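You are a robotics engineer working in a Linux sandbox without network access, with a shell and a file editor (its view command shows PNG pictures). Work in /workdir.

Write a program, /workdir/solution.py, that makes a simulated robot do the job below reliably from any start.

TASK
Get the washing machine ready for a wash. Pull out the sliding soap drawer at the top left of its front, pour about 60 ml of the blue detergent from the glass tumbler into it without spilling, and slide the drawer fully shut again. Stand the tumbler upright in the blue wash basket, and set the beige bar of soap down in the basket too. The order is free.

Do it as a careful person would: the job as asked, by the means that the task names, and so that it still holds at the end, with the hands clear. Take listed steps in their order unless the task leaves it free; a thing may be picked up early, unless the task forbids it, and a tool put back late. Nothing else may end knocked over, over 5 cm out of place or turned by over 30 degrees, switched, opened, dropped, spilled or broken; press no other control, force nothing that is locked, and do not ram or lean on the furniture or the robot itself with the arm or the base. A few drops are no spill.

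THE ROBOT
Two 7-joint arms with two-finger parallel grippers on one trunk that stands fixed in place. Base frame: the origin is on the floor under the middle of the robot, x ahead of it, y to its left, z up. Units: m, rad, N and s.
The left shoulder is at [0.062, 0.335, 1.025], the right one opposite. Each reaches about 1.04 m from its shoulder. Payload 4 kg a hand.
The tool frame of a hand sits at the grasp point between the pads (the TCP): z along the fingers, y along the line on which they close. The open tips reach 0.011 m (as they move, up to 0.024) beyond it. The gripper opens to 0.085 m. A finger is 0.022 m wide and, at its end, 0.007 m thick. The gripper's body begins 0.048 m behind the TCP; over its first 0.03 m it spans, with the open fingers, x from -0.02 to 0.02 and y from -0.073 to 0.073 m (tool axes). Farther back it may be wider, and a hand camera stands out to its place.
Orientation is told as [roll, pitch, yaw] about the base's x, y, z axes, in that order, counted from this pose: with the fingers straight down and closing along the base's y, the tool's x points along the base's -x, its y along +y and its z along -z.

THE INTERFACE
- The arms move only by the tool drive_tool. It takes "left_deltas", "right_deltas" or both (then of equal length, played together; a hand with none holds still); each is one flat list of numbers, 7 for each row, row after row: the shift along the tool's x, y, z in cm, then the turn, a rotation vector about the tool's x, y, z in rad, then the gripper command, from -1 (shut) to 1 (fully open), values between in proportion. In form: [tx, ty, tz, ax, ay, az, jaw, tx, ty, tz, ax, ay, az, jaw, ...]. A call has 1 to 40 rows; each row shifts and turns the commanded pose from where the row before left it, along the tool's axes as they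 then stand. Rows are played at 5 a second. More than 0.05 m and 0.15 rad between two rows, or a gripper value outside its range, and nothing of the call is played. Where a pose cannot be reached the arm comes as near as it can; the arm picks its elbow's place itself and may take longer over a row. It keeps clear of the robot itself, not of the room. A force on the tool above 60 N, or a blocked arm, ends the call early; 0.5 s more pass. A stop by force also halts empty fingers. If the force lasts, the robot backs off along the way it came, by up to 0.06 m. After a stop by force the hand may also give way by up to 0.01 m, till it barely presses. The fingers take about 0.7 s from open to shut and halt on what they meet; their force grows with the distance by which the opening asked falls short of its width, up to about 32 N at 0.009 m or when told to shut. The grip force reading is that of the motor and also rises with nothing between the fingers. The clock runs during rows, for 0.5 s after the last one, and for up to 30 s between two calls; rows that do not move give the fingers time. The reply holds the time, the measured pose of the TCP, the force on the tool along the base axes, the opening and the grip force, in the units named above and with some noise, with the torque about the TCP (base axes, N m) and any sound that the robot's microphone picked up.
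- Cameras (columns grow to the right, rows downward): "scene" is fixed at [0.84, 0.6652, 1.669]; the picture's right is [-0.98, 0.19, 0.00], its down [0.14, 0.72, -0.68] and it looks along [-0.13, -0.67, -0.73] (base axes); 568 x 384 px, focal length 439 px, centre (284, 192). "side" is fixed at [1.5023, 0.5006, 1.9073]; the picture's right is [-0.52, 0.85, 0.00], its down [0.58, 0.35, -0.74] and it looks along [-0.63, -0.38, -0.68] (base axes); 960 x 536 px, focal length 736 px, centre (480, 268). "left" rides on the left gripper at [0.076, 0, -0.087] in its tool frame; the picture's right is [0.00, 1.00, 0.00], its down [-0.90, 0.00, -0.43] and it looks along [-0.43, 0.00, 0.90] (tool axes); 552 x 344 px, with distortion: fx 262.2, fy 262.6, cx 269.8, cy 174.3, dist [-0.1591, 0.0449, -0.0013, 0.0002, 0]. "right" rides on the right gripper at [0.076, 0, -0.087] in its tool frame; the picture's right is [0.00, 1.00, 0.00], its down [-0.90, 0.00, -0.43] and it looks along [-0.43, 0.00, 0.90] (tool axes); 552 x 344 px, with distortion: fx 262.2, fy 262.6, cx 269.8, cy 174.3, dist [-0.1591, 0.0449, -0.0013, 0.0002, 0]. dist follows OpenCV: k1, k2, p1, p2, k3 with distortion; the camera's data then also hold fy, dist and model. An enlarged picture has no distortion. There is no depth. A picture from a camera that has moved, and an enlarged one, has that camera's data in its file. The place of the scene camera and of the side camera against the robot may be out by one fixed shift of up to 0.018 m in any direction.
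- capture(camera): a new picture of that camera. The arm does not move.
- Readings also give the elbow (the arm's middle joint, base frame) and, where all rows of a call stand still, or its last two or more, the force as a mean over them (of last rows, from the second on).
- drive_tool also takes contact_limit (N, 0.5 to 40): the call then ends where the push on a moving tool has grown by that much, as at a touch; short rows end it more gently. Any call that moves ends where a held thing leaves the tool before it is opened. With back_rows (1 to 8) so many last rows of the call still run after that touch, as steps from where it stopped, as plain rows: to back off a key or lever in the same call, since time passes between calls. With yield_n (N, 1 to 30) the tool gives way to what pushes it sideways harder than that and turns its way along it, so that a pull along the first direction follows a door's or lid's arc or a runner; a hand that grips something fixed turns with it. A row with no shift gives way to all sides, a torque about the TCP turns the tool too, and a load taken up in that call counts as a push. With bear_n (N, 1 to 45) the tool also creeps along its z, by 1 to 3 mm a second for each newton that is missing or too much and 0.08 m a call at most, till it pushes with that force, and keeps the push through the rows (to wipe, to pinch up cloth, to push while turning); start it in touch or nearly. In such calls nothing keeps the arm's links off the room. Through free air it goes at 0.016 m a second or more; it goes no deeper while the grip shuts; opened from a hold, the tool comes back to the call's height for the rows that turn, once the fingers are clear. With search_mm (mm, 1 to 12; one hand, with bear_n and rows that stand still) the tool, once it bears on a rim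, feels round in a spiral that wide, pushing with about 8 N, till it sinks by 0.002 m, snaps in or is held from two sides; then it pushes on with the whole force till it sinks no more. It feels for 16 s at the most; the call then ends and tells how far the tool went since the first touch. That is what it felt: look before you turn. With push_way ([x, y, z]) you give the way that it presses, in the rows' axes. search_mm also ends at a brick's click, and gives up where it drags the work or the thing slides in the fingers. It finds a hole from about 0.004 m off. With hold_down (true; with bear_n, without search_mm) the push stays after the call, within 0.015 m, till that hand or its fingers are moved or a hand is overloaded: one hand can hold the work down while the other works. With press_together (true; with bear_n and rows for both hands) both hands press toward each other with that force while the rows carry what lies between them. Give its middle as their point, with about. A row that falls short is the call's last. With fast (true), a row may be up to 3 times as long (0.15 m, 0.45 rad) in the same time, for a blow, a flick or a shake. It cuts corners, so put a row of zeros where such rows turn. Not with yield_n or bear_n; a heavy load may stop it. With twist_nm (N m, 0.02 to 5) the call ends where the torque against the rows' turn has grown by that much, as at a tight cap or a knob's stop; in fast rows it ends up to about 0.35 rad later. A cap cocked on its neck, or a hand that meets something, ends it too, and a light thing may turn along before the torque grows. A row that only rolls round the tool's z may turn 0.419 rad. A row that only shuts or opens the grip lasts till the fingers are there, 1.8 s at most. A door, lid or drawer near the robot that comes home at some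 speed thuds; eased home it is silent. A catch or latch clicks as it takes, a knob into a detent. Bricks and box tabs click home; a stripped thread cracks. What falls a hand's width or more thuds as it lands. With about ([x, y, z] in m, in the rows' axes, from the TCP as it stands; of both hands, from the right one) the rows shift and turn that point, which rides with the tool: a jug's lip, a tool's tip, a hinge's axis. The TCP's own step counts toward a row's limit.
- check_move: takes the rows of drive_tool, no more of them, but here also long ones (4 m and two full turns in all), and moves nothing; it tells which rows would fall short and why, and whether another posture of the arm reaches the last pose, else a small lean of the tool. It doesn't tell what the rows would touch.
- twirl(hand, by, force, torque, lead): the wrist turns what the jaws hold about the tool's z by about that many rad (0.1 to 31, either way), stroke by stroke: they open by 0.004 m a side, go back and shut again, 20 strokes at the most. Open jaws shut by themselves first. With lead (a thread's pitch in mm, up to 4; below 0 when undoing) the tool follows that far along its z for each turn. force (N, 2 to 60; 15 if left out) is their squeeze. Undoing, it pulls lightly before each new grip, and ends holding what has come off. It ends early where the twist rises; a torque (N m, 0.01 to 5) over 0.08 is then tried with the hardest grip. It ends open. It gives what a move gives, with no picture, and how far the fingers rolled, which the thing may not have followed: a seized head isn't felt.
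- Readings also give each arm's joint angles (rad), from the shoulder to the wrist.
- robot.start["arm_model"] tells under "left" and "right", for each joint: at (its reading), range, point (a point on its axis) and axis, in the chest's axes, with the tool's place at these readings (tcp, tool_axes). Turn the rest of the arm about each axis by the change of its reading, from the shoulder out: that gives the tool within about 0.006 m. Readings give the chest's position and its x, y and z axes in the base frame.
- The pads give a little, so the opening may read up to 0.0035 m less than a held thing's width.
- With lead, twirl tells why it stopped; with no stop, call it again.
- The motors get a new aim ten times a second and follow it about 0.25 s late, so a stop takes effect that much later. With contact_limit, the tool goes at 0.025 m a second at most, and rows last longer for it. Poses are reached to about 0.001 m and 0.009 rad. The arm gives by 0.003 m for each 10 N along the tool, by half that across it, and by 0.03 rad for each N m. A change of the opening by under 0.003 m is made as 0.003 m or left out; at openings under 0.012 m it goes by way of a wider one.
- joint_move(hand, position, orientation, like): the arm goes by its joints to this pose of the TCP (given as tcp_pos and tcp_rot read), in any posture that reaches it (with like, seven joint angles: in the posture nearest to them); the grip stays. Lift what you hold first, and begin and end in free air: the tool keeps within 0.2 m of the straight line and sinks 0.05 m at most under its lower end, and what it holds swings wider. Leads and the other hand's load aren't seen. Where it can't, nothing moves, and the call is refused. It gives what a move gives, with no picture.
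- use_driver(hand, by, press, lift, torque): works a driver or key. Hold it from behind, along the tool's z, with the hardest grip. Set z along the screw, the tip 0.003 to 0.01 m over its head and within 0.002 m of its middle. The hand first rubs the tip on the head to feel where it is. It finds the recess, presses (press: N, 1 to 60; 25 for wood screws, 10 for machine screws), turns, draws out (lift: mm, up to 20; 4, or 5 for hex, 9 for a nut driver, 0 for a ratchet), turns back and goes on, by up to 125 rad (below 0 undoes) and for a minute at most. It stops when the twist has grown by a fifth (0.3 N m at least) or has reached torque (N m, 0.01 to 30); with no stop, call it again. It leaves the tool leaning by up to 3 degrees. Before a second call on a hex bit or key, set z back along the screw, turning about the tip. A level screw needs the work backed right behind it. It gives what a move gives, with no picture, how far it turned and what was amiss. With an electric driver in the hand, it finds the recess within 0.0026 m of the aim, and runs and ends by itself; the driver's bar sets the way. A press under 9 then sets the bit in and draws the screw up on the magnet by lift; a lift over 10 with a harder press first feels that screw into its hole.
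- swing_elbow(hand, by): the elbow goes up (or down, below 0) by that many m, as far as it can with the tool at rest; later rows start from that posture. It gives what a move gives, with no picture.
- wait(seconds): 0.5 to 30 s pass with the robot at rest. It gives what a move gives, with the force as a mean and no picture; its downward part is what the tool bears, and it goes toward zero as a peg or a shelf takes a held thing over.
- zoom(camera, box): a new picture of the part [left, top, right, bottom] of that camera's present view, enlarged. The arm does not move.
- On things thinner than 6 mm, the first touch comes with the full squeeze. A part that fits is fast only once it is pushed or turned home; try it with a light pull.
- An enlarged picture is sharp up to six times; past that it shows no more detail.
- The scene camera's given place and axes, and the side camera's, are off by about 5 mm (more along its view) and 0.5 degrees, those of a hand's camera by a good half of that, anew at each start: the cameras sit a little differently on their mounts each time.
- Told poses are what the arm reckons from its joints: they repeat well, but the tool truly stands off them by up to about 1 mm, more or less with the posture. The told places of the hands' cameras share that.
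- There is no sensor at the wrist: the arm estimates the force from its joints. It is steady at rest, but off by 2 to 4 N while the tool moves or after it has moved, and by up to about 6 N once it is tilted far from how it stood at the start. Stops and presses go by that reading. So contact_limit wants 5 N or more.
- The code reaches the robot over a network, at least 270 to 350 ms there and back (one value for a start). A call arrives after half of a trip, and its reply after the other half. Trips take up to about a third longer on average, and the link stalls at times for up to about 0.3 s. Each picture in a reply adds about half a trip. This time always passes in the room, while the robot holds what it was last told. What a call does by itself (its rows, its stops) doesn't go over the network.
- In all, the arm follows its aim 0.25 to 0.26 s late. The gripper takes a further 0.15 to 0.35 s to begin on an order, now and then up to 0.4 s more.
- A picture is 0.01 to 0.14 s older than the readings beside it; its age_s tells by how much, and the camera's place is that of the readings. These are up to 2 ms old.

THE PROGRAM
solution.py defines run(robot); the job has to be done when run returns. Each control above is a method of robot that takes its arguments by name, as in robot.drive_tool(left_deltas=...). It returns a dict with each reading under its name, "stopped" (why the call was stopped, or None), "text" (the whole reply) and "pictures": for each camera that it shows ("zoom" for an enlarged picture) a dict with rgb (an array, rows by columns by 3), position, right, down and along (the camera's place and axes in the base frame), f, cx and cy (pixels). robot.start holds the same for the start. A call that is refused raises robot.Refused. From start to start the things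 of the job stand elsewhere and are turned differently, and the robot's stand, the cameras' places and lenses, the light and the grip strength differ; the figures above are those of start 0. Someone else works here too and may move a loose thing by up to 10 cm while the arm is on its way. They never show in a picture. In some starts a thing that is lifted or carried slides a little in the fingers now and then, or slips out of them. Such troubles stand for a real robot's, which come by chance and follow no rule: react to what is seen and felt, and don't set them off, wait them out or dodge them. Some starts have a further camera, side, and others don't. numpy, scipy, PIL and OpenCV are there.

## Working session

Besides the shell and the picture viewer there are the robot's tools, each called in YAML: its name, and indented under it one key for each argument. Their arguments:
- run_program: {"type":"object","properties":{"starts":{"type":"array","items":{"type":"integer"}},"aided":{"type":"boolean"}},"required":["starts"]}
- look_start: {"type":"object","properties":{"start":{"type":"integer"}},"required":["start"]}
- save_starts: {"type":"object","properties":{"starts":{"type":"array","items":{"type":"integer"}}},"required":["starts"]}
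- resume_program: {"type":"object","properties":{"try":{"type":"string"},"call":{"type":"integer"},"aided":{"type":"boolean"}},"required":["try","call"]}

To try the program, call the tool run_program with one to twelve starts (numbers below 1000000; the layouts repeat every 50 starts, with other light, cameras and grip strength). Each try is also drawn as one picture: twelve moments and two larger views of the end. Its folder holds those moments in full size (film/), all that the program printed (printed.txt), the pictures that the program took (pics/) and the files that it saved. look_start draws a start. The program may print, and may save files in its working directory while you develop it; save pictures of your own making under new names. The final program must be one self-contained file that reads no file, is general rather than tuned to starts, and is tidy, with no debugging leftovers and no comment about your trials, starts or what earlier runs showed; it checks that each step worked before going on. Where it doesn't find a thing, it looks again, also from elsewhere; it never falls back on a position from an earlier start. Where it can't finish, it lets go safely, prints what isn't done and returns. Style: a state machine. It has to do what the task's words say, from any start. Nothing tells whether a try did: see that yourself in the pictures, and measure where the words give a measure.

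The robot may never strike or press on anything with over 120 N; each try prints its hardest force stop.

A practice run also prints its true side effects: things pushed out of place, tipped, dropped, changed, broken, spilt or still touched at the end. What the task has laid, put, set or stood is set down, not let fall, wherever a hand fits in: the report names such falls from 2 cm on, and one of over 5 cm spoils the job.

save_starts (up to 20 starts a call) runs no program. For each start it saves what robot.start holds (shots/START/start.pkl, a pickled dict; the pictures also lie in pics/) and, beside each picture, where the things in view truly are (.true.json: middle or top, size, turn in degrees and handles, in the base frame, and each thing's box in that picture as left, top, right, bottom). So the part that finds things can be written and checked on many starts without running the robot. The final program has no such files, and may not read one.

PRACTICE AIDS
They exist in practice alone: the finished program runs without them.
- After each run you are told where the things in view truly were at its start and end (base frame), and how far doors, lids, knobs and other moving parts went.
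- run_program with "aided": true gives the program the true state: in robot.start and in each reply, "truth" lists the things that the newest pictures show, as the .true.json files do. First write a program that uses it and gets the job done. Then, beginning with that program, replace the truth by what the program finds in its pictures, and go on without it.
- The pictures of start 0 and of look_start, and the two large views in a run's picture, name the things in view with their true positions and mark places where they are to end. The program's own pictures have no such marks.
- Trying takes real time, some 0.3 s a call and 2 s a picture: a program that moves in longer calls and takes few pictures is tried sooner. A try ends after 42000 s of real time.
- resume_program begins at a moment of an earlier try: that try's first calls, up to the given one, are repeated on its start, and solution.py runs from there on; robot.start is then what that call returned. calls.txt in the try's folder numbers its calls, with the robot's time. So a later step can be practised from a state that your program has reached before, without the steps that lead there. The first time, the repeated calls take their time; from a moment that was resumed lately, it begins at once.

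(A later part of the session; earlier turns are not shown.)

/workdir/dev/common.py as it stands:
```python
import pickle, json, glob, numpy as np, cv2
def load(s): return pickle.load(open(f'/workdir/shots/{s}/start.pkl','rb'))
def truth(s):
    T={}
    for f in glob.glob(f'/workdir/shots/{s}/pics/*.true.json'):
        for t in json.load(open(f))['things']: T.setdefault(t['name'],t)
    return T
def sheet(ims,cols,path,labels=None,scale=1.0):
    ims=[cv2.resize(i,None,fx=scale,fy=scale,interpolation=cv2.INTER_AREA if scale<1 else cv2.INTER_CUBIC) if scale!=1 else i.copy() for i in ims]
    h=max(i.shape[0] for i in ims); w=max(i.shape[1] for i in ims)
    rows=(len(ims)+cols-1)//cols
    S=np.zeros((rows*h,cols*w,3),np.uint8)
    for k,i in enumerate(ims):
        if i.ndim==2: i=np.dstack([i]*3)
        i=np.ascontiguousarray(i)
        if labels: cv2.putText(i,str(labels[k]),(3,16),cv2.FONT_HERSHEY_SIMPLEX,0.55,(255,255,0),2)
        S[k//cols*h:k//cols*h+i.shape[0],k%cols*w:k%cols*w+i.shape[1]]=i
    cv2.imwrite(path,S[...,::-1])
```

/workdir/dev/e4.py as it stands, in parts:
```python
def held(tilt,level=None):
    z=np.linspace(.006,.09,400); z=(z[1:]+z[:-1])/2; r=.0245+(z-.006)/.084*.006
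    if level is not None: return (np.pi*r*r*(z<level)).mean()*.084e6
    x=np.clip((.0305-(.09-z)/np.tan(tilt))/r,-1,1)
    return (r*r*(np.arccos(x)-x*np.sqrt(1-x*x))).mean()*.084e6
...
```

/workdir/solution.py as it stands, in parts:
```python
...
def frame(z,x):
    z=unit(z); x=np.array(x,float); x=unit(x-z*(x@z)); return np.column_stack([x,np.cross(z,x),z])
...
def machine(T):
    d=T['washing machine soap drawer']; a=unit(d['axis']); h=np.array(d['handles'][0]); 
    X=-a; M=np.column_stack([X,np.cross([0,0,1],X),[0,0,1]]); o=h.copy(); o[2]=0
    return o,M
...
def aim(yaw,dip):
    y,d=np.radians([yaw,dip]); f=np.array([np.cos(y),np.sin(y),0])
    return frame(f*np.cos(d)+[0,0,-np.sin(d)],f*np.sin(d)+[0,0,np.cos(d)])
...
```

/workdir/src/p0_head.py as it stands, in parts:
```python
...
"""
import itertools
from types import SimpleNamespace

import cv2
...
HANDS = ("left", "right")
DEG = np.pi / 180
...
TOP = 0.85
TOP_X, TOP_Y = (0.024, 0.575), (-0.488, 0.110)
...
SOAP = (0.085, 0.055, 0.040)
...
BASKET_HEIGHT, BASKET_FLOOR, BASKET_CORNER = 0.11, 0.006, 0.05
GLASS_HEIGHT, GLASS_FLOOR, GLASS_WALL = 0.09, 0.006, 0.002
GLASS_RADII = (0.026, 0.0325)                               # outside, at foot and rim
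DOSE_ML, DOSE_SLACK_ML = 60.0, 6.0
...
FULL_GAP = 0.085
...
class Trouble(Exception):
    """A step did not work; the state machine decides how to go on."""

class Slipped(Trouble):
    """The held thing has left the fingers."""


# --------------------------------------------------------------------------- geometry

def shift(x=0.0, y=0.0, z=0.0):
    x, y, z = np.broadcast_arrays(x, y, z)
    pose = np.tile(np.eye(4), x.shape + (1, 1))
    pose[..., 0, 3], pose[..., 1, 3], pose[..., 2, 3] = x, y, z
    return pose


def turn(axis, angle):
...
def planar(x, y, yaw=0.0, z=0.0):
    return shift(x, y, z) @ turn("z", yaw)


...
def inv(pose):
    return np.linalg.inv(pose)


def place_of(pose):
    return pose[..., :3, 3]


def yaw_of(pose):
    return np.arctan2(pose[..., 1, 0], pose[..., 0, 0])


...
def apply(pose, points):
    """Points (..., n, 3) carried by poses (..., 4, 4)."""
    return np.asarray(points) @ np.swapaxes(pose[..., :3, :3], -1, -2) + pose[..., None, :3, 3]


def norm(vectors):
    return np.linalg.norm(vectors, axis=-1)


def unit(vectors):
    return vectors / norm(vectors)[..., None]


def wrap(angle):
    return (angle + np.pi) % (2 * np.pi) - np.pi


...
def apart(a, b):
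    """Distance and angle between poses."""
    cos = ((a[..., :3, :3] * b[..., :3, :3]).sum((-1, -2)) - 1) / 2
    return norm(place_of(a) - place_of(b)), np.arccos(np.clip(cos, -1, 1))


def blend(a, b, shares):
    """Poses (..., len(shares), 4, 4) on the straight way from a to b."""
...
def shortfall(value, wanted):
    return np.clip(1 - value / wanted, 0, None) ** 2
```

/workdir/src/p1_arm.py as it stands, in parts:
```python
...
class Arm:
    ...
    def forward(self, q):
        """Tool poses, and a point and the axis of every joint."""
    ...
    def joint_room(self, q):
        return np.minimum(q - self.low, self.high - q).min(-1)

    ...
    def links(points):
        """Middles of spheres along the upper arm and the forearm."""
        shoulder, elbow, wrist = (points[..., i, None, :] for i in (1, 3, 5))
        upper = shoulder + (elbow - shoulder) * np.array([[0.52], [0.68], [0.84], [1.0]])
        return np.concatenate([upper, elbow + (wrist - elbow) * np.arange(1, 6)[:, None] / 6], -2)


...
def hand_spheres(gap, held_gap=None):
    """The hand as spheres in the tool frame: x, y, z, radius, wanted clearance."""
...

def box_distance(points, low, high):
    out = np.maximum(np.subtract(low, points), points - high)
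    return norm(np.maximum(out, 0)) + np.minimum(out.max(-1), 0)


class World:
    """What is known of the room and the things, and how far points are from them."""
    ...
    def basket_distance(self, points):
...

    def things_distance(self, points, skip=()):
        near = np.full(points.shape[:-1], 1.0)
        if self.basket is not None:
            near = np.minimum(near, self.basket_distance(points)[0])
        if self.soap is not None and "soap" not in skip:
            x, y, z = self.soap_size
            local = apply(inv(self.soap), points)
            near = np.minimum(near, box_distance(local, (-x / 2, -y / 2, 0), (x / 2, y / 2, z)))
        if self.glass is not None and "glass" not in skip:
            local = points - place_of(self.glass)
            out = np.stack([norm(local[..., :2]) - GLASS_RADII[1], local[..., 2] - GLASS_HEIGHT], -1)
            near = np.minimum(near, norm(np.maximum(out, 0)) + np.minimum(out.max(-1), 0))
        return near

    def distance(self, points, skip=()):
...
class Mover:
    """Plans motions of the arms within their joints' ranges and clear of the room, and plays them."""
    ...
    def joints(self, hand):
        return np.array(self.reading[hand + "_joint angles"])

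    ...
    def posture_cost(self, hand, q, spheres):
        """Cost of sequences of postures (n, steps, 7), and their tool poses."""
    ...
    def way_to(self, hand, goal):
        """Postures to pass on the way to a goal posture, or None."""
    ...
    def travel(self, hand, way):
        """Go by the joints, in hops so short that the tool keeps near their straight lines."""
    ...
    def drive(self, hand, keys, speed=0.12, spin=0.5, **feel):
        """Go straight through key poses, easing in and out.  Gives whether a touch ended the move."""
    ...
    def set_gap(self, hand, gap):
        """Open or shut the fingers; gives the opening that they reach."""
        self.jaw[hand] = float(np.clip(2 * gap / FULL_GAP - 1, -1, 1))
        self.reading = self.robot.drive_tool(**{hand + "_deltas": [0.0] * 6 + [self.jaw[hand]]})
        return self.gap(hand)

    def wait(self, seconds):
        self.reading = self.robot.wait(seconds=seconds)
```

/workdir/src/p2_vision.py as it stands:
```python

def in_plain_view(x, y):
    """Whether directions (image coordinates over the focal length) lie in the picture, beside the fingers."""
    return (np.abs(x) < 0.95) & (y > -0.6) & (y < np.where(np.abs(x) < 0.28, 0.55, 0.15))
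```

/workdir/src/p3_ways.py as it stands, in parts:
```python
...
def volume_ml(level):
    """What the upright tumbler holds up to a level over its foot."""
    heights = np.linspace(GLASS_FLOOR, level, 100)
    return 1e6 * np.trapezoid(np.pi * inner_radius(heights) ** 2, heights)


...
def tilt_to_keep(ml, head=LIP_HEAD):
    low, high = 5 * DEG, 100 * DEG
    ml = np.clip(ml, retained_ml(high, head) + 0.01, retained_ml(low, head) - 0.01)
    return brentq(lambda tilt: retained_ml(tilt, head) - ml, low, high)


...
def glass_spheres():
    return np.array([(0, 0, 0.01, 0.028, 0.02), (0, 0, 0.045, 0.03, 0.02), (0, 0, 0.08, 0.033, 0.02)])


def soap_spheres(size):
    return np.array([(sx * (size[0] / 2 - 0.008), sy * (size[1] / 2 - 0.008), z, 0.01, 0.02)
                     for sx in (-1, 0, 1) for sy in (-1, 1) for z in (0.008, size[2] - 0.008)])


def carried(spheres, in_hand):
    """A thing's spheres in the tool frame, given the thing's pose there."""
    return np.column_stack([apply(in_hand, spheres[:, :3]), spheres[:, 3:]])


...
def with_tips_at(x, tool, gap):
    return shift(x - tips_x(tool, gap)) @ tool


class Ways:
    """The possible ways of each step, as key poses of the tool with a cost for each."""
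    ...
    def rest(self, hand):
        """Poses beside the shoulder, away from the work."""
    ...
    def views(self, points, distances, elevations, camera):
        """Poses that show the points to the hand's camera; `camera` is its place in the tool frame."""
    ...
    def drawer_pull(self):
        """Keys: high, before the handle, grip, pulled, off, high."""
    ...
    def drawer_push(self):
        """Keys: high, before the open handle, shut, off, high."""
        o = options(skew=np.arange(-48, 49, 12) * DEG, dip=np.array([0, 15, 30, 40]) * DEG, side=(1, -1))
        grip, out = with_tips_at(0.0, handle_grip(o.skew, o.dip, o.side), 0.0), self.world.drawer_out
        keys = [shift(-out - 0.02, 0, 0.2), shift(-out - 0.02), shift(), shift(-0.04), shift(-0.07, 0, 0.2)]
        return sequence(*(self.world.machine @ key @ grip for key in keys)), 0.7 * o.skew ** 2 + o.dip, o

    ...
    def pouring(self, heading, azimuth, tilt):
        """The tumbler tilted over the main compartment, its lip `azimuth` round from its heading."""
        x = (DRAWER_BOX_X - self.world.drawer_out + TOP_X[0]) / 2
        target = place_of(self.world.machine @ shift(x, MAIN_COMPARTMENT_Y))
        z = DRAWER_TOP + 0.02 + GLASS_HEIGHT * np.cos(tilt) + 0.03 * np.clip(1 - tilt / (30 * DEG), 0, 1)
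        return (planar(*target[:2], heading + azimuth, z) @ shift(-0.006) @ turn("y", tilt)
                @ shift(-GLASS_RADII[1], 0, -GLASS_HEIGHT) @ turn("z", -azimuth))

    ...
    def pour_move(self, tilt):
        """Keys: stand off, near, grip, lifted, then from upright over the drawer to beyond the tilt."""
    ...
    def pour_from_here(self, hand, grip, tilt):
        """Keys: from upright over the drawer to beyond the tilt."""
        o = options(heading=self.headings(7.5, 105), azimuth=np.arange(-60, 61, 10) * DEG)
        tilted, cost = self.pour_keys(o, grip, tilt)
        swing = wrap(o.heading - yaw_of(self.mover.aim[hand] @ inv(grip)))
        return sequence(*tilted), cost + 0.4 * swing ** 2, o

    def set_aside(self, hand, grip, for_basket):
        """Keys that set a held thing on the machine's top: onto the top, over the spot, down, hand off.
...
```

```bash
cd /workdir; cat > src/p4_job.py <<'E'

# --------------------------------------------------------------------------- the job

class Job:
    """The state machine.  Each state is a method that gives the name of the next state."""

    GOALS = {"soap": "the soap is not in the basket",
             "dose": "the dose of detergent is not in the drawer",
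             "drawer": "the drawer is not shut",
             "glass": "the tumbler does not stand in the basket"}
    PATIENCE = 5        # troubles after which a goal is given up
    MOVED = 0.012       # a thing that is found this far from its place needs a new plan

    def __init__(self, robot):
        self.robot, self.world = robot, World()
        self.mover = Mover(robot, self.world)
        self.ways = Ways(self.mover, self.world)
        self.camera = {hand: inv(self.mover.pose(hand)) @ Picture(robot.start["pictures"][hand]).pose
                       for hand in HANDS}
        self.hand = None        # the hand that is away from its rest
        self.held = None        # name, grip and finger gap of the thing in that hand
        self.way_out = []       # poses through which that hand gets clear
        self.lost = set()       # things that have to be looked for again
        self.stowed = set()
        self.full_ml = self.left_ml = None
        self.gauged, self.pours, self.handle_felt = True, [], False
        self.goal, self.troubles = "survey", Counter()

    def run(self):
        state = "survey"
        while state != "end":
            try:
                state = getattr(self, state)()
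            except (Trouble, self.robot.Refused) as trouble:
                print(f"{state}: {trouble}")
                self.troubles[self.goal] += 1
                state = "recover" if self.troubles[self.goal] < self.PATIENCE + 3 else "give_up"
        for goal, lack in self.GOALS.items():
            if not self.reached(goal):
                print("Not done:", lack)

    def reached(self, goal):
        if goal == "dose":
            return self.full_ml is not None and self.full_ml - self.left_ml > DOSE_ML - DOSE_SLACK_ML
        return not self.world.drawer_out if goal == "drawer" else goal in self.stowed

    # ---- states: finding the way

    def survey(self):
        """Find the machine from afar, take the arms aside, and measure its top from above."""
        pictures = [Picture(data) for data in self.robot.start["pictures"].values()]
        if self.troubles["survey"]:
            pictures = [self.picture(camera) for camera in self.robot.start["pictures"]]
        rough = find_machine_roughly(pictures)
        if rough is None:
            raise Trouble("the machine is not to be seen")
        self.world.machine = rough
        for hand in HANDS:
            if hand not in self.mover.rest:
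                plan = self.mover.plan(*self.ways.rest(hand), hand_spheres(FULL_GAP), (hand,))
                self.mover.travel(hand, plan.way)
                self.mover.rest[hand] = plan.way[-1]
        front = apply(rough, [(x, y, TOP) for x in (-0.02, 0.25) for y in (TOP_Y[0] - 0.03, TOP_Y[1] + 0.03)])
        self.world.machine = self.search("machine", front, (0.45, 0.38), (80, 70, 60),
                                         lambda picture: find_machine(picture, rough))
        self.lost = {"basket", "soap", "glass"}
        return "find_things"

    def find_things(self):
        """Look for what has no known place, from here and then from elsewhere."""
        for name in ("basket", "soap", "glass"):
            if name not in self.lost or self.troubles[name] >= self.PATIENCE:
                continue
            if not (self.hand and self.find(name, self.picture(self.hand))):
                corners = [(x, y, TOP + 0.05) for x in (0.08, 0.5) for y in (TOP_Y[0] + 0.05, TOP_Y[1])]
                self.search(name, apply(self.world.machine, corners), (0.55, 0.45), (60, 50, 70),
                            lambda picture: self.find(name, picture) or None)
        return "choose"

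    def choose(self):
        """Take up the first goal that is neither reached nor given up."""
        for self.goal in self.GOALS:
            if not self.reached(self.goal) and self.troubles[self.goal] < self.PATIENCE:
                break
        else:
            self.goal = "finish"
        if self.goal == "dose" and self.gauged and not self.world.drawer_out:
            return "open_drawer"
        return {"soap": "take_soap", "dose": "take_glass_to_pour" if self.gauged else "gauge_from_afar",
                "drawer": "shut_drawer", "glass": "take_glass", "finish": "finish"}[self.goal]

    def finish(self):
        self.park()
        return "end"

    def recover(self):
        """Put down what is held, get clear, and look at the things anew."""
        if self.goal == "survey" and not self.lost:
            return "survey" if self.troubles["survey"] < self.PATIENCE else "give_up"
        if self.held:
            self.get_clear()
            self.put_aside()
        if self.hand:
            self.mover.set_gap(self.hand, FULL_GAP if self.goal in ("soap", "glass") else max(self.mover.gap(self.hand) + 0.025, 0.055))
            self.get_clear()
        self.lost |= {"basket", "soap", "glass"} - self.stowed
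        return "find_things"

    def give_up(self):
        """Lower a held thing till it stands, let go and leave."""
        try:
            if self.held:
                self.mover.drive(self.hand, shift(z=-0.2) @ self.mover.aim[self.hand], speed=0.02, contact_limit=6)
                self.way_out = [shift(z=0.15) @ self.mover.aim[self.hand]]
            if self.hand:
                self.mover.set_gap(self.hand, FULL_GAP)
                self.held = None
                self.get_clear()
                self.park()
        except (Trouble, self.robot.Refused) as trouble:
            print(f"give_up: {trouble}")
        return "end"

    # ---- states: soap and tumbler into the basket

    def take_soap(self):
        self.take("soap", self.ways.soap_move, BASKET_HEIGHT + 0.025)
        return "stow"

    def take_glass(self):
        self.take("glass", self.ways.glass_move, BASKET_HEIGHT + 0.025)
        return "stow"

    def stow(self):
        """Set the held thing down in the basket, and see that it is there."""
        name, hand = self.held.name, self.hand
        drop_off = self.ways.soap_drop_off if name == "soap" else self.ways.glass_drop_off
        for _ in range(4):
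            plan = self.plan_carry(*drop_off(hand, self.held.grip))
            self.carry(plan.keys[0])
            if self.look_again("basket") < 0.005 and not self.check_grip():
                break
        else:
            raise Trouble("the basket or the held thing keeps moving")
        self.way_out = [plan.keys[0]]
        setattr(self.world, name, self.set_down(plan.keys[1]))
        self.way_out.insert(0, shift(z=0.02) @ self.mover.aim[hand])
        self.get_clear()
        self.look_again(name)
        if not self.world.in_basket(getattr(self.world, name)):
            raise Trouble(f"the {name} is not in the basket")
        self.stowed.add(name)
        return "choose"

    # ---- states: the drawer

    def open_drawer(self):
        """Feel for the handle, pinch it and pull."""
        keys, cost, o = self.ways.drawer_pull()
        plan = self.mover.plan(keys, cost, behind_the_tips(hand_spheres(0.055)), skip=("drawer",))
        self.go(plan, 0.055 if self.handle_felt else 0.0)
        high, before, grip, pulled, off, clear = inv(self.world.machine) @ plan.keys
        self.way_out = [plan.keys[1], plan.keys[0]]
        self.reach(before)
        if not self.handle_felt:
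            self.world.machine = self.world.machine @ shift(self.push_handle(before, 0.015, 6))
            self.handle_felt = True
            self.reach(before)
            self.mover.set_gap(self.hand, 0.055)
        if self.reach(grip, contact_limit=10):
            raise Trouble("the fingers met something before the handle")
        if not 0.015 < self.mover.set_gap(self.hand, 0.0) < 0.04:
            raise Trouble("the fingers missed the handle")
        self.world.drawer_out = o.out[plan.index]
        self.way_out = [self.world.machine @ off, self.world.machine @ clear]
        self.reach(pulled, speed=0.05)
        if self.mover.gap(self.hand) < 0.015:
            raise Trouble("the handle slipped from the fingers")
        self.mover.set_gap(self.hand, 0.055)
        self.get_clear()
        return "choose"

    def shut_drawer(self):
        """Ease the drawer home with the finger tips, till it stops where it stood at first."""
        keys, cost, _ = self.ways.drawer_push()
        plan = self.mover.plan(keys, cost, behind_the_tips(hand_spheres(0.0)), skip=("drawer",))
        self.go(plan, 0.0)
        before = inv(self.world.machine) @ plan.keys[1]
        self.way_out = [plan.keys[1], plan.keys[0]]
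        self.reach(before)
        for force in (14, 26, 40):
            if self.push_handle(before, 0.012, force) > -0.0025:
                break
        else:
            raise Trouble("the drawer does not go home")
        self.world.drawer_out = 0.0
        self.way_out = list(plan.keys[3:])
        self.get_clear()
        return "choose"

    def push_handle(self, tool, beyond, force):
        """Push along the drawer's run till the force is felt; gives the x at which the tips then stand."""
        touched = False
        for x, speed in ((-0.015, 0.025), (beyond, 0.008)):
            if not touched and x > self.tips_x():
                touched = self.reach(with_tips_at(x, tool, 0.0), speed=speed, contact_limit=force)
        if not touched:
            raise Trouble("the finger tips did not meet the handle")
        return self.tips_x()

    def tips_x(self):
        return tips_x(inv(self.world.machine) @ self.mover.pose(self.hand), 0.0)

    def reach(self, pose, **how):
        """Drive to a pose in the machine's frame."""
        return self.mover.drive(self.hand, self.world.machine @ pose, **how)

    # ---- states: pouring

    def take_glass_to_pour(self):
        tilt = 75 * DEG if self.full_ml is None else self.tilt()
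        self.take("glass", lambda: self.ways.pour_move(tilt), 0.025, gauge=self.full_ml is None)
        return "pour"

    def tilt(self):
        """The tilt that leaves a dose less than there was, allowing for how the last pour went."""
        wanted = self.full_ml - DOSE_ML
        if not self.pours:
            return tilt_to_keep(wanted)
        return self.pours[-1] + min(tilt_to_keep(wanted) - tilt_to_keep(self.left_ml), 12 * DEG)

    def pour(self):
        """Tilt the tumbler about its lip, let it run till it stops, and right it again."""
        tilt, brim = self.tilt(), tilt_to_keep(self.left_ml, 0.0)
        keys, cost, o = self.ways.pour_from_here(self.hand, self.held.grip, tilt)
        plan = self.plan_carry(keys, cost)

        def tilted(first, last):
            angles = np.linspace(first, last, int(abs(last - first) / (4 * DEG)) + 2)[1:]
            return self.ways.pouring(o.heading[plan.index], o.azimuth[plan.index], angles) @ self.held.grip

        self.carry(plan.keys[0])
        self.check_grip()
        dry = max(min(brim, tilt) - 10 * DEG, 0.0)
        self.way_out = list(tilted(dry, 0.0))
        self.carry(tilted(0.0, dry), spin=15 * DEG)
        self.check_grip()
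        self.gauged = False
        self.pours.append(tilt)
        self.way_out = list(tilted(tilt, 0.0))
        for first, last in itertools.pairwise(np.linspace(dry, tilt, 4)):
            self.carry(tilted(first, last), spin=5 * DEG)
            self.check_grip()
        self.mover.wait(8)
        self.carry(tilted(tilt, dry), spin=12 * DEG)
        self.mover.wait(1)
        self.carry(tilted(dry, 0.0), spin=20 * DEG)
        self.way_out = []
        return "gauge"

    def gauge(self):
        """Stand the tumbler on the machine and read what is left in it."""
        self.put_aside()
        self.read_level()
        return "choose"

    def gauge_from_afar(self):
        points = apply(self.world.glass, [(0, 0, 0), (0, 0, GLASS_HEIGHT)])
        self.search("tumbler", points, (0.25, 0.3), (35, 28, 42), lambda picture: self.find("glass", picture) or None)
        self.read_level()
        return "choose"

    def read_level(self):
        self.look_again("glass")
        level = find_level(self.close_up(self.hand, self.world.glass), self.world.glass)
        if level is None:
            raise Trouble("the level of the detergent is not to be seen")
        self.left_ml, self.gauged = volume_ml(level), True
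        if not self.pours:
            self.full_ml = self.left_ml
        print(f"{self.left_ml:.0f} ml in the tumbler, {self.full_ml - self.left_ml:.0f} ml poured")

    # ---- looking

    def picture(self, camera):
        return Picture(self.robot.capture(camera=camera)["pictures"][camera], self.fingers(camera))

    def fingers(self, camera):
        """Where the fingers of a hand are, as that hand's camera sees them."""
        return (self.mover.pose(camera), self.mover.gap(camera)) if camera in HANDS else None

    def close_up(self, hand, glass):
        """An enlarged picture of the tumbler."""
        view = Picture(self.robot.start["pictures"][hand]).moved_to(self.mover.pose(hand) @ self.camera[hand])
        box = view.box_round(apply(glass, glass_outline()), 0.3)
        return Picture(self.robot.zoom(camera=hand, box=box)["pictures"]["zoom"], self.fingers(hand))

    def find(self, name, picture):
        """Put a thing's place in the world as the picture shows it; gives whether it does."""
        if name == "basket":
            found = find_basket(picture, self.world)
        elif name == "soap":
            found, size = find_soap(picture, self.world)
            self.world.soap_size = self.world.soap_size if found is None else size
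        else:
            found = find_glass(picture, self.world)
        if found is not None:
            setattr(self.world, name, found)
            self.lost.discard(name)
        return found is not None

    def look_again(self, name):
        """Find a thing from where the hand is; gives how far it is from where it was."""
        before = getattr(self.world, name)
        if not any(self.find(name, self.picture(self.hand)) for _ in range(2)):
            self.lost.add(name)
            raise Trouble(f"the {name} is not where it was")
        far, angle = apart(before, getattr(self.world, name))
        return far + angle * {"basket": 0.15, "soap": 0.06, "glass": 0.0}[name]

    def search(self, name, points, distances, elevations, find):
        """Look at the points from one place after the other, till `find` sees what it is after."""
        keys, cost, eyes = self.ways.views(points, distances, elevations, self.camera["left"])
        for _ in range(3):
            plan = self.mover.plan(keys, cost, hand_spheres(FULL_GAP) + (0, 0, 0, 0.03, 0.03))
            self.go(plan, FULL_GAP)
            found = find(self.picture(self.hand))
            if found is not None:
                return found
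            cost = cost + 8 * shortfall(norm(eyes - eyes[plan.index]), 0.35)
        raise Trouble(f"the {name} is not to be found")

    def check_grip(self):
        """See how the tumbler sits in the fingers; gives whether it has slid."""
        if self.held.name != "glass":
            return False
        tool = self.mover.pose(self.hand)
        glass = find_held_glass(self.picture(self.hand), tool, self.held.grip)
        if glass is None:
            return False
        far, angle = apart(inv(glass) @ tool, self.held.grip)
        slid = far > 0.003 or angle > 2.5 * DEG
        if slid:
            self.held.grip = inv(glass) @ tool
        return slid

    # ---- handling

    def go(self, plan, gap):
        """Send the other hand to rest, and this one to the plan's first pose."""
        if self.hand != plan.hand:
            self.park()
        self.hand = plan.hand
        self.mover.travel(plan.hand, plan.way)
        if abs(self.mover.gap(plan.hand) - gap) > 0.003:
            self.mover.set_gap(plan.hand, gap)

    def park(self):
        if self.hand:
            way = self.mover.way_to(self.hand, self.mover.rest[self.hand])
            if way is None:
                self.way_out = [shift(z=0.08) @ self.mover.aim[self.hand]]
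                raise Trouble("no clear way back to rest")
            self.mover.travel(self.hand, way)
            self.hand = None

    def get_clear(self):
        way, self.way_out = self.way_out, []
        if way and self.held:
            self.carry(way)
        elif way:
            self.mover.drive(self.hand, way, speed=0.1)

    def take(self, name, move, lift, gauge=False):
        """Come up to a thing, looking on the way whether it is still there; grip and lift it."""
        for _ in range(4):
            width = self.world.soap_size[1] if name == "soap" else 2 * np.mean(GLASS_RADII)
            planned = getattr(self.world, name)
            plan = self.mover.plan(*move(), hand_spheres(FULL_GAP, width), skip=(name,))
            self.go(plan, FULL_GAP)
            off, near, grip = inv(planned) @ plan.keys[:3]
            for step in (None, near, blend(near, grip, [0.35])[0]):
                if step is not None:
                    self.way_out = [getattr(self.world, name) @ key for key in (near, off)]
                    self.mover.drive(self.hand, getattr(self.world, name) @ step, speed=0.08)
                if self.look_again(name) > self.MOVED:
                    break
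                if gauge and step is None:
                    self.read_level()
            else:
                break
            self.get_clear()
        else:
            raise Trouble(f"the {name} keeps moving")
        thing = getattr(self.world, name)
        if self.mover.drive(self.hand, thing @ grip, contact_limit=9):
            raise Trouble(f"the fingers met something on their way round the {name}")
        gap = self.mover.set_gap(self.hand, 0.0)
        if abs(gap - width) > 0.009:
            raise Trouble(f"the fingers missed the {name}")
        if name == "glass":
            grip = turn("z", -np.arctan2(grip[1, 2], grip[0, 2])) @ grip
        self.held, self.way_out = SimpleNamespace(name=name, grip=grip, gap=gap), []
        setattr(self.world, name, None)
        self.carry(shift(z=0.015) @ self.mover.aim[self.hand], speed=0.04)
        self.carry(shift(z=lift - 0.015) @ self.mover.aim[self.hand])
        self.check_grip()

    def load(self):
        spheres = glass_spheres() if self.held.name == "glass" else soap_spheres(self.world.soap_size)
        return carried(spheres, inv(self.held.grip))

    def plan_carry(self, keys, cost):
        return self.mover.plan(keys, cost, hand_spheres(self.open_gap(), self.held.gap), (self.hand,),
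                               from_here=True, load=self.load())

    def open_gap(self):
        return min(self.held.gap + 0.022, FULL_GAP)

    def carry(self, keys, speed=0.08, spin=0.4, **feel):
        """Move the held thing, and notice where it leaves the fingers."""
        try:
            return self.mover.drive(self.hand, keys, speed, spin, **feel)
        finally:
            if self.mover.gap(self.hand) < self.held.gap - 0.012:
                name, self.held = self.held.name, None
                self.way_out = [shift(z=0.06) @ self.mover.aim[self.hand]]
                raise Trouble(f"the {name} has slipped from the fingers")

    def set_down(self, tool):
        """Lower the held thing till it stands, and open the fingers; gives its pose."""
        if self.carry(shift(z=0.015) @ tool, contact_limit=9):
            raise Trouble(f"the {self.held.name} or the hand met something on the way down")
        self.carry(shift(z=-0.003) @ tool, speed=0.008, contact_limit=6)
        pose = self.mover.pose(self.hand) @ inv(self.held.grip)
        self.mover.set_gap(self.hand, self.open_gap())
        self.held = None
        x, y, _ = place_of(pose)
        return planar(x, y, yaw_of(pose), self.world.ground(pose))

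    def put_aside(self):
        """Stand the held thing on a free part of the machine's top."""
        name = self.held.name
        self.check_grip()
        onto, over, down, off = self.plan_carry(*self.ways.set_aside(self.hand, self.held.grip, True)).keys
        self.carry([onto, over])
        self.check_grip()
        self.way_out = [over]
        setattr(self.world, name, self.set_down(down))
        self.way_out = [self.mover.aim[self.hand] @ shift(z=-0.06), off]
        self.get_clear()


def run(robot):
    Job(robot).run()
E
cat > src/p2_stub.py <<'E'

def in_plain_view(x, y):
    return (np.abs(x) < 0.95) & (y > -0.6) & (y < np.where(np.abs(x) < 0.28, 0.55, 0.15))

def glass_outline():
    a = np.linspace(0, 2 * np.pi, 24)
    return np.concatenate([np.column_stack([r * np.cos(a), r * np.sin(a), 0 * a + z]) for r, z in zip(GLASS_RADII, (0, GLASS_HEIGHT))])

class Picture:
    def __init__(self, data, fingers=None):
        self.data = data
        self.pose = shift(*data["position"]); self.pose[:3, :3] = Rotation.from_matrix(np.array([data["right"], data["down"], data["along"]]).T).as_matrix()
    def moved_to(self, pose):
        self.pose = pose; return self
    def box_round(self, points, margin):
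        d = self.data; K = np.array([[d['f'], 0, d['cx']], [0, d['fy'], d['cy']], [0, 0, 1]])
        uv = cv2.projectPoints(apply(inv(self.pose), points), np.zeros(3), np.zeros(3), K, np.array(d['dist']))[0][:, 0]
        lo, hi = uv.min(0), uv.max(0); m = (hi - lo) * margin / 2
        return [int(v) for v in np.clip([*(lo - m), *(hi + m)], 0, [552, 344, 552, 344])]

TRUTH = {}
def true_machine():
    d = TRUTH['washing machine soap drawer']; a = unit(np.array(d['axis'])); h = np.array(d['handles'][0]) - a * d['now']
    return planar(h[0], h[1], np.arctan2(-a[1], -a[0])) @ shift(-.002)
def find_machine_roughly(p): return true_machine()
def find_machine(p, r): return true_machine()
def true_pose(n, before, sym):
    t = TRUTH[n]; yaw = t['yaw'] * DEG
    if before is not None: yaw = yaw_of(before) + wrap((yaw - yaw_of(before)) * 2) / 2
    return planar(*t['centre'][:2], yaw if sym else 0, t['foot_top_z'][0])
def find_basket(p, w): return true_pose('wash basket', w.basket, True)
def find_soap(p, w): return true_pose('laundry soap', w.soap, True), SOAP
def find_glass(p, w): return true_pose('detergent tumbler', None, False)
LEVELS = [0.061, 0.061, 0.034, 0.034]
def find_level(p, g): return 0.034 if JOB[0].pours else 0.061
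def find_held_glass(p, tool, grip): return None
E
cat > src/p9_dev.py <<'E'

# ------------- development only
import pickle, time, traceback, sys
np.set_printoptions(precision=4, suppress=True, linewidth=200)
TRUTH = globals().get('TRUTH', {}); JOB = []; LOG = []; STATE = ['']
class Spy:
    def __init__(s, r):
        s.r, s.start, s.Refused, s.n = r, r.start, r.Refused, 0; s.last = r.start
        s.note(r.start)
    def note(s, rep):
        for t in rep.get('truth') or []: TRUTH[t['name']] = t
    def __getattr__(s, name):
        def call(**kw):
            try: rep = getattr(s.r, name)(**kw)
            except s.Refused as e:
                print('   REFUSED', name, e); raise
            s.n += 1; s.note(rep)
            if 'left_tcp_pos' in rep: s.last = rep
            j = JOB[0]; h = j.hand or 'left'
            if rep.get('stopped'): print(f"   #{s.n} t={rep['t']:.0f} {name} stopped: {rep['stopped'][:110]} F={rep[h+'_contact_force']}")
            if rep.get('sound'): print(f'   #{s.n} sound', rep['sound'])
            f = sys._getframe(1); stack = []
            while f: stack.append(f.f_code.co_name); f = f.f_back
            w = j.world
            LOG.append(dict(n=s.n, call=name, kw=kw, state=STATE[0], stack=stack[:6], hand=j.hand, held=j.held and dict(vars(j.held)),
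                world={k: v for k, v in vars(w).items()}, reading={k: v for k, v in s.last.items() if k not in ('pictures', 'truth', 'arm_model')}, text=rep.get('text'), truth=rep.get('truth'),
                pics={k: {a: b for a, b in p.items() if a != 'rgb'} for k, p in rep.get('pictures', {}).items()}))
            return rep
        return call
def run(robot):
    spy = Spy(robot); job = Job(spy); JOB.append(job)
    def wrap_state(name):
        fn = getattr(job, name)
        def w():
            STATE[0] = name; t = time.process_time()
            if name != 'choose': print(f"== #{spy.n} t={spy.last['t']:.0f} {name}")
            return fn()
        setattr(job, name, w)
    for name in STATES: wrap_state(name)
    plan = job.mover.plan
    def loud(*a, **k):
        t = time.process_time(); p = plan(*a, **k); z = p.keys[min(2, len(p.keys) - 1)][:3, 2]
        print(f"   plan {p.hand} cost {p.cost:.1f} hd {(np.arctan2(z[1], z[0]) - yaw_of(job.world.machine)) / DEG:.0f} dip {-np.arcsin(z[2]) / DEG:.0f} ({time.process_time() - t:.1f}s)"); return p
    job.mover.plan = loud
    push = job.push_handle
    def loud_push(*a):
        x = push(*a); print(f"   tips at {x:.4f} F={job.mover.force(job.hand)}"); return x
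    job.push_handle = loud_push
    try: job.run()
    except Exception: traceback.print_exc(file=sys.stdout)
    print(f"== end #{spy.n} t={spy.last['t']:.0f}")
    pickle.dump(dict(log=LOG, start={k: v for k, v in robot.start.items()}), open('log.pkl', 'wb'))
STATES = [n for n in 'survey find_things choose finish recover give_up take_soap take_glass stow open_drawer shut_drawer take_glass_to_pour pour gauge gauge_from_afar inspect'.split() if hasattr(Job, n)]
E
python - <<'E'
p='src/p0_head.py'; s=open(p).read()
s=s.replace("import itertools\n","import itertools\nfrom collections import Counter\n").replace('''

class Slipped(Trouble):
    """The held thing has left the fingers."""
''','')
open(p,'w').write(s)
p='src/p1_arm.py'; s=open(p).read()
s=s.replace('''def box_distance(''','''def behind_the_tips(spheres):
    return spheres[spheres[:, 2] < -0.03]


def box_distance(''')
s=s.replace('''    def things_distance(''','''    def in_basket(self, pose):
        return self.basket is not None and self.basket_distance(place_of(pose)[None])[1][0] < 0

    def ground(self, pose):
        """The height of what a thing at this place stands on."""
        return TOP + BASKET_FLOOR * self.in_basket(pose)

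    def things_distance(''')
open(p,'w').write(s)
E
cat > build.sh <<'E'
#!/bin/bash
cd /workdir/src
case $1 in
 stub) cat p0_head.py p1_arm.py p2_stub.py p3_ways.py p4_job.py p9_dev.py > ../solution.py;;
 dev) cat p0_head.py p1_arm.py p2_vision.py p3_ways.py p4_job.py p9_dev.py > ../solution.py;;
 final) cat p0_head.py p1_arm.py p2_vision.py p3_ways.py p4_job.py > ../solution.py;;
esac
python -m py_compile ../solution.py && wc -l ../solution.py
E
chmod +x build.sh; ./build.sh stub; python --version
```

```text
1426 ../solution.py
Python 3.13.15
```

run_program:
  starts: [2]
  aided: true

```text
start 2: the program ran to its end; ended at 184 s after 79 calls; force stops 0; side effects: none; picture: runs/010_start2/film.png
truly, at the start (base frame, m): washing machine soap drawer middle [0.836, 0.133, 0.77], slid to 0.0 (shut 0.0, open 0.2); detergent tumbler middle [0.834, 0.091, 0.895], turned 151.0 degrees; wash basket middle [0.829, -0.245, 0.905], turned 23.0 degrees; laundry soap middle [0.587, -0.11, 0.87], turned 136.0 degrees; washing machine start button middle [0.466, -0.119, 0.76], slid to -0.0 (shut 0.0, open 0.002)
truly, at the end (base frame, m): washing machine soap drawer middle [0.836, 0.133, 0.77], slid to 0.0 (shut 0.0, open 0.2); detergent tumbler middle [0.834, 0.091, 0.895], turned 151.0 degrees; wash basket middle [0.83, -0.245, 0.905], turned 23.0 degrees; laundry soap middle [0.804, -0.225, 0.874], turned -145.0 degrees
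truly, parts that move: washing machine soap drawer slides from 0 (shut) to 200 (open) mm: 0 at the start, 0 to 0 on the way, 0 at the end; washing machine start button slides from 0 (shut) to 2 (open) mm: -0 at the start, -0 to -0 on the way, -0 at the end; pepper roaster lid turns from 0 (shut) to 100 (open) degrees: -0 at the start, -0 to -0 on the way, -0 at the end; pepper roaster dial turns from 0 (shut) to 180 (open) degrees: 0 at the start, 0 to 0 on the way, 0 at the end; washing machine program dial turns from 0 (shut) to 315 (open) degrees: -0 at the start, -0 to -0 on the way, -0 at the end; washing machine power button slides from 0 (shut) to 2 (open) mm: -0 at the start, -0 to -0 on the way, -0 at the end
opped in row 3 (right hand): the arm was blocked (hand on something outside); the commanded pose is now the measured one
== #47 t=105 recover
== #48 t=106 find_things
== #50 t=106 take_glass
take_glass: no clear way for the arm
== #50 t=106 recover
== #51 t=118 find_things
== #53 t=118 take_glass
take_glass: no clear way for the arm
== #53 t=118 recover
== #54 t=130 find_things
== #56 t=130 take_glass
take_glass: no clear way for the arm
== #56 t=130 recover
== #57 t=141 find_things
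== #59 t=141 take_glass
take_glass: no clear way for the arm
== #59 t=141 recover
== #60 t=153 find_things
== #62 t=153 take_glass
take_glass: no clear way for the arm
== #62 t=153 recover
== #63 t=165 find_things
== #64 t=165 finish
finish: no clear way back to rest
== #64 t=165 recover
   #66 t=169 drive_tool stopped: stopped in row 3 (right hand): the arm was blocked (hand on something outside); the commanded pose is now the  F=[0.9, 0.5, 0.9]
recover: stopped in row 3 (right hand): the arm was blocked (hand on something outside); the commanded pose is now the measured one
== #66 t=169 recover
== #67 t=170 find_things
== #68 t=170 finish
finish: no clear way back to rest
== #68 t=170 recover
   #70 t=173 drive_tool stopped: stopped in row 3 (right hand): the arm was blocked (hand on something outside); the commanded pose is now the  F=[-1.3, -0.8, 1.2]
recover: stopped in row 3 (right hand): the arm was blocked (hand on something outside); the commanded pose is now the measured one
== #70 t=173 recover
== #71 t=174 find_things
== #72 t=174 finish
finish: no clear way back to rest
== #72 t=174 recover
   #74 t=178 drive_tool stopped: stopped in row 4 (right hand): the arm was blocked (hand on something outside); the commanded pose is now the  F=[-1.2, -0.2, -0.1]
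recover: stopped in row 4 (right hand): the arm was blocked (hand on something outside); the commanded pose is now the measured one
== #74 t=178 recover
== #75 t=179 find_things
== #76 t=179 finish
finish: no clear way back to rest
== #76 t=179 recover
   #78 t=182 drive_tool stopped: stopped in row 2 (right hand): the arm was blocked (hand on something outside); the commanded pose is now the  F=[0.9, -0.2, -0.2]
recover: stopped in row 2 (right hand): the arm was blocked (hand on something outside); the commanded pose is now the measured one
== #78 t=182 give_up
give_up: no clear way back to rest
Not done: the dose of detergent is not in the drawer
Not done: the tumbler does not stand in the basket
== end #79 t=183
```

```bash
cd /workdir; head -40 runs/010_start2/printed.txt | cut -c1-220
```

```text
== #0 t=0 survey
   plan left cost 0.2 hd 145 dip 70 (0.0s)
   plan right cost 0.2 hd -35 dip 70 (0.2s)
   plan left cost 0.1 hd 0 dip 65 (0.0s)
== #10 t=31 find_things
== #13 t=31 take_soap
   plan right cost 0.3 hd 1 dip 55 (0.6s)
== #29 t=70 stow
   plan right cost 0.1 hd 80 dip 55 (0.2s)
== #36 t=90 open_drawer
   plan left cost 0.2 hd 0 dip -0 (0.2s)
open_drawer: no clear way back to rest
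== #36 t=90 recover
== #38 t=95 find_things
== #40 t=95 open_drawer
   plan left cost 0.2 hd 0 dip -0 (0.2s)
open_drawer: no clear way back to rest
== #40 t=95 recover
   #42 t=100 drive_tool stopped: stopped in row 5 (right hand): the arm was blocked; the commanded pose is now the measured one F=[0.2, 0.1, -0.6]
recover: stopped in row 5 (right hand): the arm was blocked; the commanded pose is now the measured one
== #42 t=100 recover
== #43 t=101 find_things
== #45 t=101 open_drawer
   plan left cost 0.2 hd 0 dip -0 (0.3s)
open_drawer: no clear way back to rest
== #45 t=101 recover
   #47 t=105 drive_tool stopped: stopped in row 3 (right hand): the arm was blocked (hand on something outside); the commanded pose is now the  F=[-0.1, -0.6, 0.1]
recover: stopped in row 3 (right hand): the arm was blocked (hand on something outside); the commanded pose is now the measured one
== #47 t=105 recover
== #48 t=106 find_things
== #50 t=106 take_glass
take_glass: no clear way for the arm
== #50 t=106 recover
== #51 t=118 find_things
== #53 t=118 take_glass
take_glass: no clear way for the arm
== #53 t=118 recover
== #54 t=130 find_things
== #56 t=130 take_glass
take_glass: no clear way for the arm
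```

View /workdir/runs/010_start2/film.png

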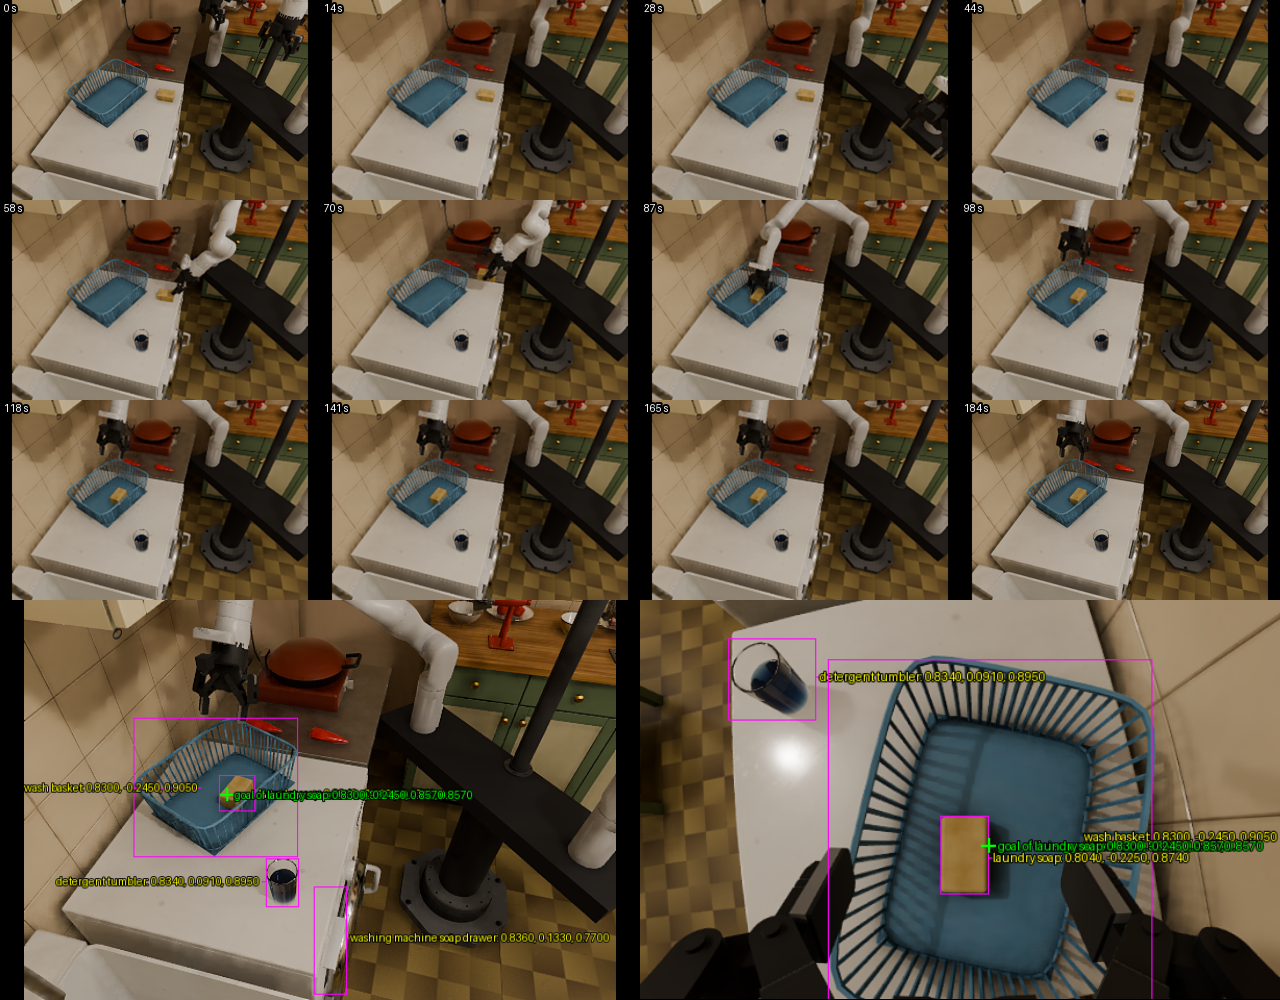

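```bash
cd /workdir/dev; cat > rl.py <<'E'
import sys,pickle,glob,warnings
from common import *
warnings.simplefilter('ignore')
exec(''.join(open(f'/workdir/src/{n}.py').read() for n in ('p0_head','p1_arm','p2_vision','p3_ways')))
np.set_printoptions(precision=3,suppress=True,linewidth=200)
def rundir(r): return glob.glob(f'/workdir/runs/{int(r):03d}_*')[0]
def runlog(r): return pickle.load(open(rundir(r)+'/log.pkl','rb'))
class Fake:
    def __init__(s,st): s.start=st
def state_at(r,n):
    L=runlog(r); e=[e for e in L['log'] if e['n']==n][0]; w=World(); vars(w).update(e['world']); m=Mover(Fake(L['start']),w); m.reading=e['reading']; m.aim={h:m.pose(h) for h in HANDS}
    return L,e,w,m
E
cat > t1.py <<'E'
from rl import *
L,e,w,m=state_at(10,36)
for x in L['log'][:36]:
    if x['call']=='joint_move': print(x['n'],x['reading']['t'],x['kw']['hand'],np.array(x['kw']['like']),np.array(x['reading'][x['kw']['hand']+'_joint angles'])-x['kw']['like'])
q=m.joints('right'); print(q,m.arms['right'].low,m.arms['right'].high)
sp=hand_spheres(.085); print(w.distance(apply(m.pose('right'),sp[:,:3]))-sp[:,3])
t,j,_=m.arms['right'].forward(q[None]); print(w.distance(m.arms['right'].links(j))-.058, apply(inv(w.machine),j[0]))
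E
python t1.py
```

```text
1 4.1 left [-0.395 -0.039  0.049  1.399 -0.001  1.637  1.549] [ 0.152 -0.003  0.145 -0.001  0.006  0.004 -0.004]
2 8.3 left [-1.361 -0.073  0.016  1.477 -0.001  1.448  0.446] [ 0.068 -0.004  0.063  0.001  0.004  0.001 -0.004]
3 10.7 left [-1.747 -0.087  0.003  1.508 -0.001  1.372  0.004] [ 0.044  0.     0.035 -0.002  0.008  0.003 -0.009]
4 13.9 right [-0.293 -0.229  0.059  1.535 -0.028  1.429  1.973] [ 0.047 -0.005  0.034  0.003  0.014 -0.003 -0.016]
5 16.6 right [-0.894 -0.476  0.146  1.731 -0.054  1.191  1.574] [-0.008  0.003  0.001 -0.005 -0.009  0.006  0.011]
6 22.1 right [-1.398 -0.087  0.003  1.509 -0.001  1.372  0.005] [ 0.066  0.     0.055  0.001  0.01   0.    -0.007]
7 25.4 left [-0.943  0.133  0.024  1.261 -0.067  1.384  0.168] [ 0.001  0.003 -0.007 -0.006  0.008  0.005 -0.007]
8 28.1 left [-0.268  0.328  0.011  1.041 -0.134  1.394  0.322] [-0.001  0.002 -0.008 -0.003  0.008  0.001 -0.004]
9 30.6 left [ 0.323  0.499  0.     0.849 -0.192  1.402  0.457] [-0.007  0.    -0.017  0.001  0.01  -0.004 -0.005]
14 37.4 left [-0.286  0.328 -0.011  1.042 -0.129  1.39   0.321] [ 0.007 -0.003  0.014  0.003 -0.011 -0.002  0.004]
15 40.9 left [-0.973  0.133 -0.005  1.261 -0.069  1.382  0.172] [ 0.055 -0.002  0.068  0.003 -0.013 -0.001  0.013]
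16 43.9 left [-1.747 -0.087  0.003  1.508 -0.001  1.372  0.004] [ 0.098 -0.004  0.086  0.002  0.01   0.003 -0.014]
17 48.8 right [-0.62  -0.2   -0.081  1.865  0.5    1.454 -1.352] [ 0.    -0.001 -0.003  0.003  0.003 -0.002 -0.006]
18 51.7 right [ 0.107  0.188 -0.042  1.608  0.57   1.376 -1.581] [ 0.01   0.006  0.011 -0.004 -0.001  0.003 -0.   ]
19 54.4 right [ 0.773  0.546 -0.003  1.37   0.632  1.306 -1.785] [ 0.002  0.002  0.001 -0.005 -0.002  0.003  0.005]
20 55.5 right [ 0.834  0.578  0.     1.348  0.637  1.299 -1.804] [ 0.011  0.     0.019 -0.004 -0.014 -0.002  0.012]
[-0.309  0.883 -0.798  0.983  0.384  0.892  0.361] [-3.054 -2.199 -3.054  0.035 -3.054 -2.042 -3.054] [3.054 2.199 3.054 2.531 3.054 2.042 3.054]
[0.257 0.231 0.132 0.102 0.111 0.179 0.212 0.194 0.177 0.161 0.147 0.134 0.196 0.119 0.108 0.081 0.071 0.062 0.065 0.211 0.135 0.126 0.107 0.11  0.106 0.112]
[[0.065 0.421 0.414 0.075 0.065 0.057 0.054 0.055 0.059]] [[-0.114 -0.881  0.896]
 [-0.111 -0.886  1.025]
 [ 0.036 -0.817  1.158]
 [ 0.176 -0.74   1.295]
 [ 0.262 -0.551  1.279]
 [ 0.308 -0.456  1.269]
 [ 0.324 -0.361  1.131]]
```

```bash
cd /workdir/dev; cat >> t1.py <<'E'
m.rest={'left':np.array(L['log'][2]['kw']['like']),'right':np.array(L['log'][5]['kw']['like'])}
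print(m.way_to('right',m.rest['right']))
arm=m.arms['right']; qq=q+(m.rest['right']-q)*np.linspace(0,1,11)[:,None]
t,j,_=arm.forward(qq); print(np.c_[place_of(inv(w.machine)@t),(w.distance(apply(t,sp[:,:3]))-sp[:,3]).min(1),(w.distance(arm.links(j))-.058).min(1),arm.joint_room(qq)])
print(m.posture_cost('right',qq[:,None],sp)[0])
E
python t1.py | tail -14
```

```text
 [ 0.324 -0.361  1.131]]
[array([ 0.447, -0.177, -0.496,  2.194,  1.409,  1.177,  1.058]), array([-1.398, -0.087,  0.003,  1.509, -0.001,  1.372,  0.005])]
[[ 0.338 -0.281  1.015  0.062  0.054  0.948]
 [ 0.395 -0.37   1.033  0.04   0.023  1.001]
 [ 0.437 -0.466  1.053  0.013 -0.002  1.053]
 [ 0.463 -0.568  1.073 -0.014 -0.028  1.006]
 [ 0.471 -0.671  1.094 -0.039 -0.05   0.958]
 [ 0.46  -0.771  1.115 -0.063 -0.071  0.91 ]
 [ 0.432 -0.864  1.136 -0.086 -0.053  0.862]
 [ 0.388 -0.946  1.156 -0.061 -0.015  0.814]
 [ 0.332 -1.013  1.173 -0.023  0.032  0.766]
 [ 0.267 -1.065  1.188  0.018  0.6    0.718]
 [ 0.197 -1.099  1.2    0.039  0.6    0.671]]
[0.    1.103   inf   inf   inf   inf   inf   inf 0.414 0.    0.   ]
```

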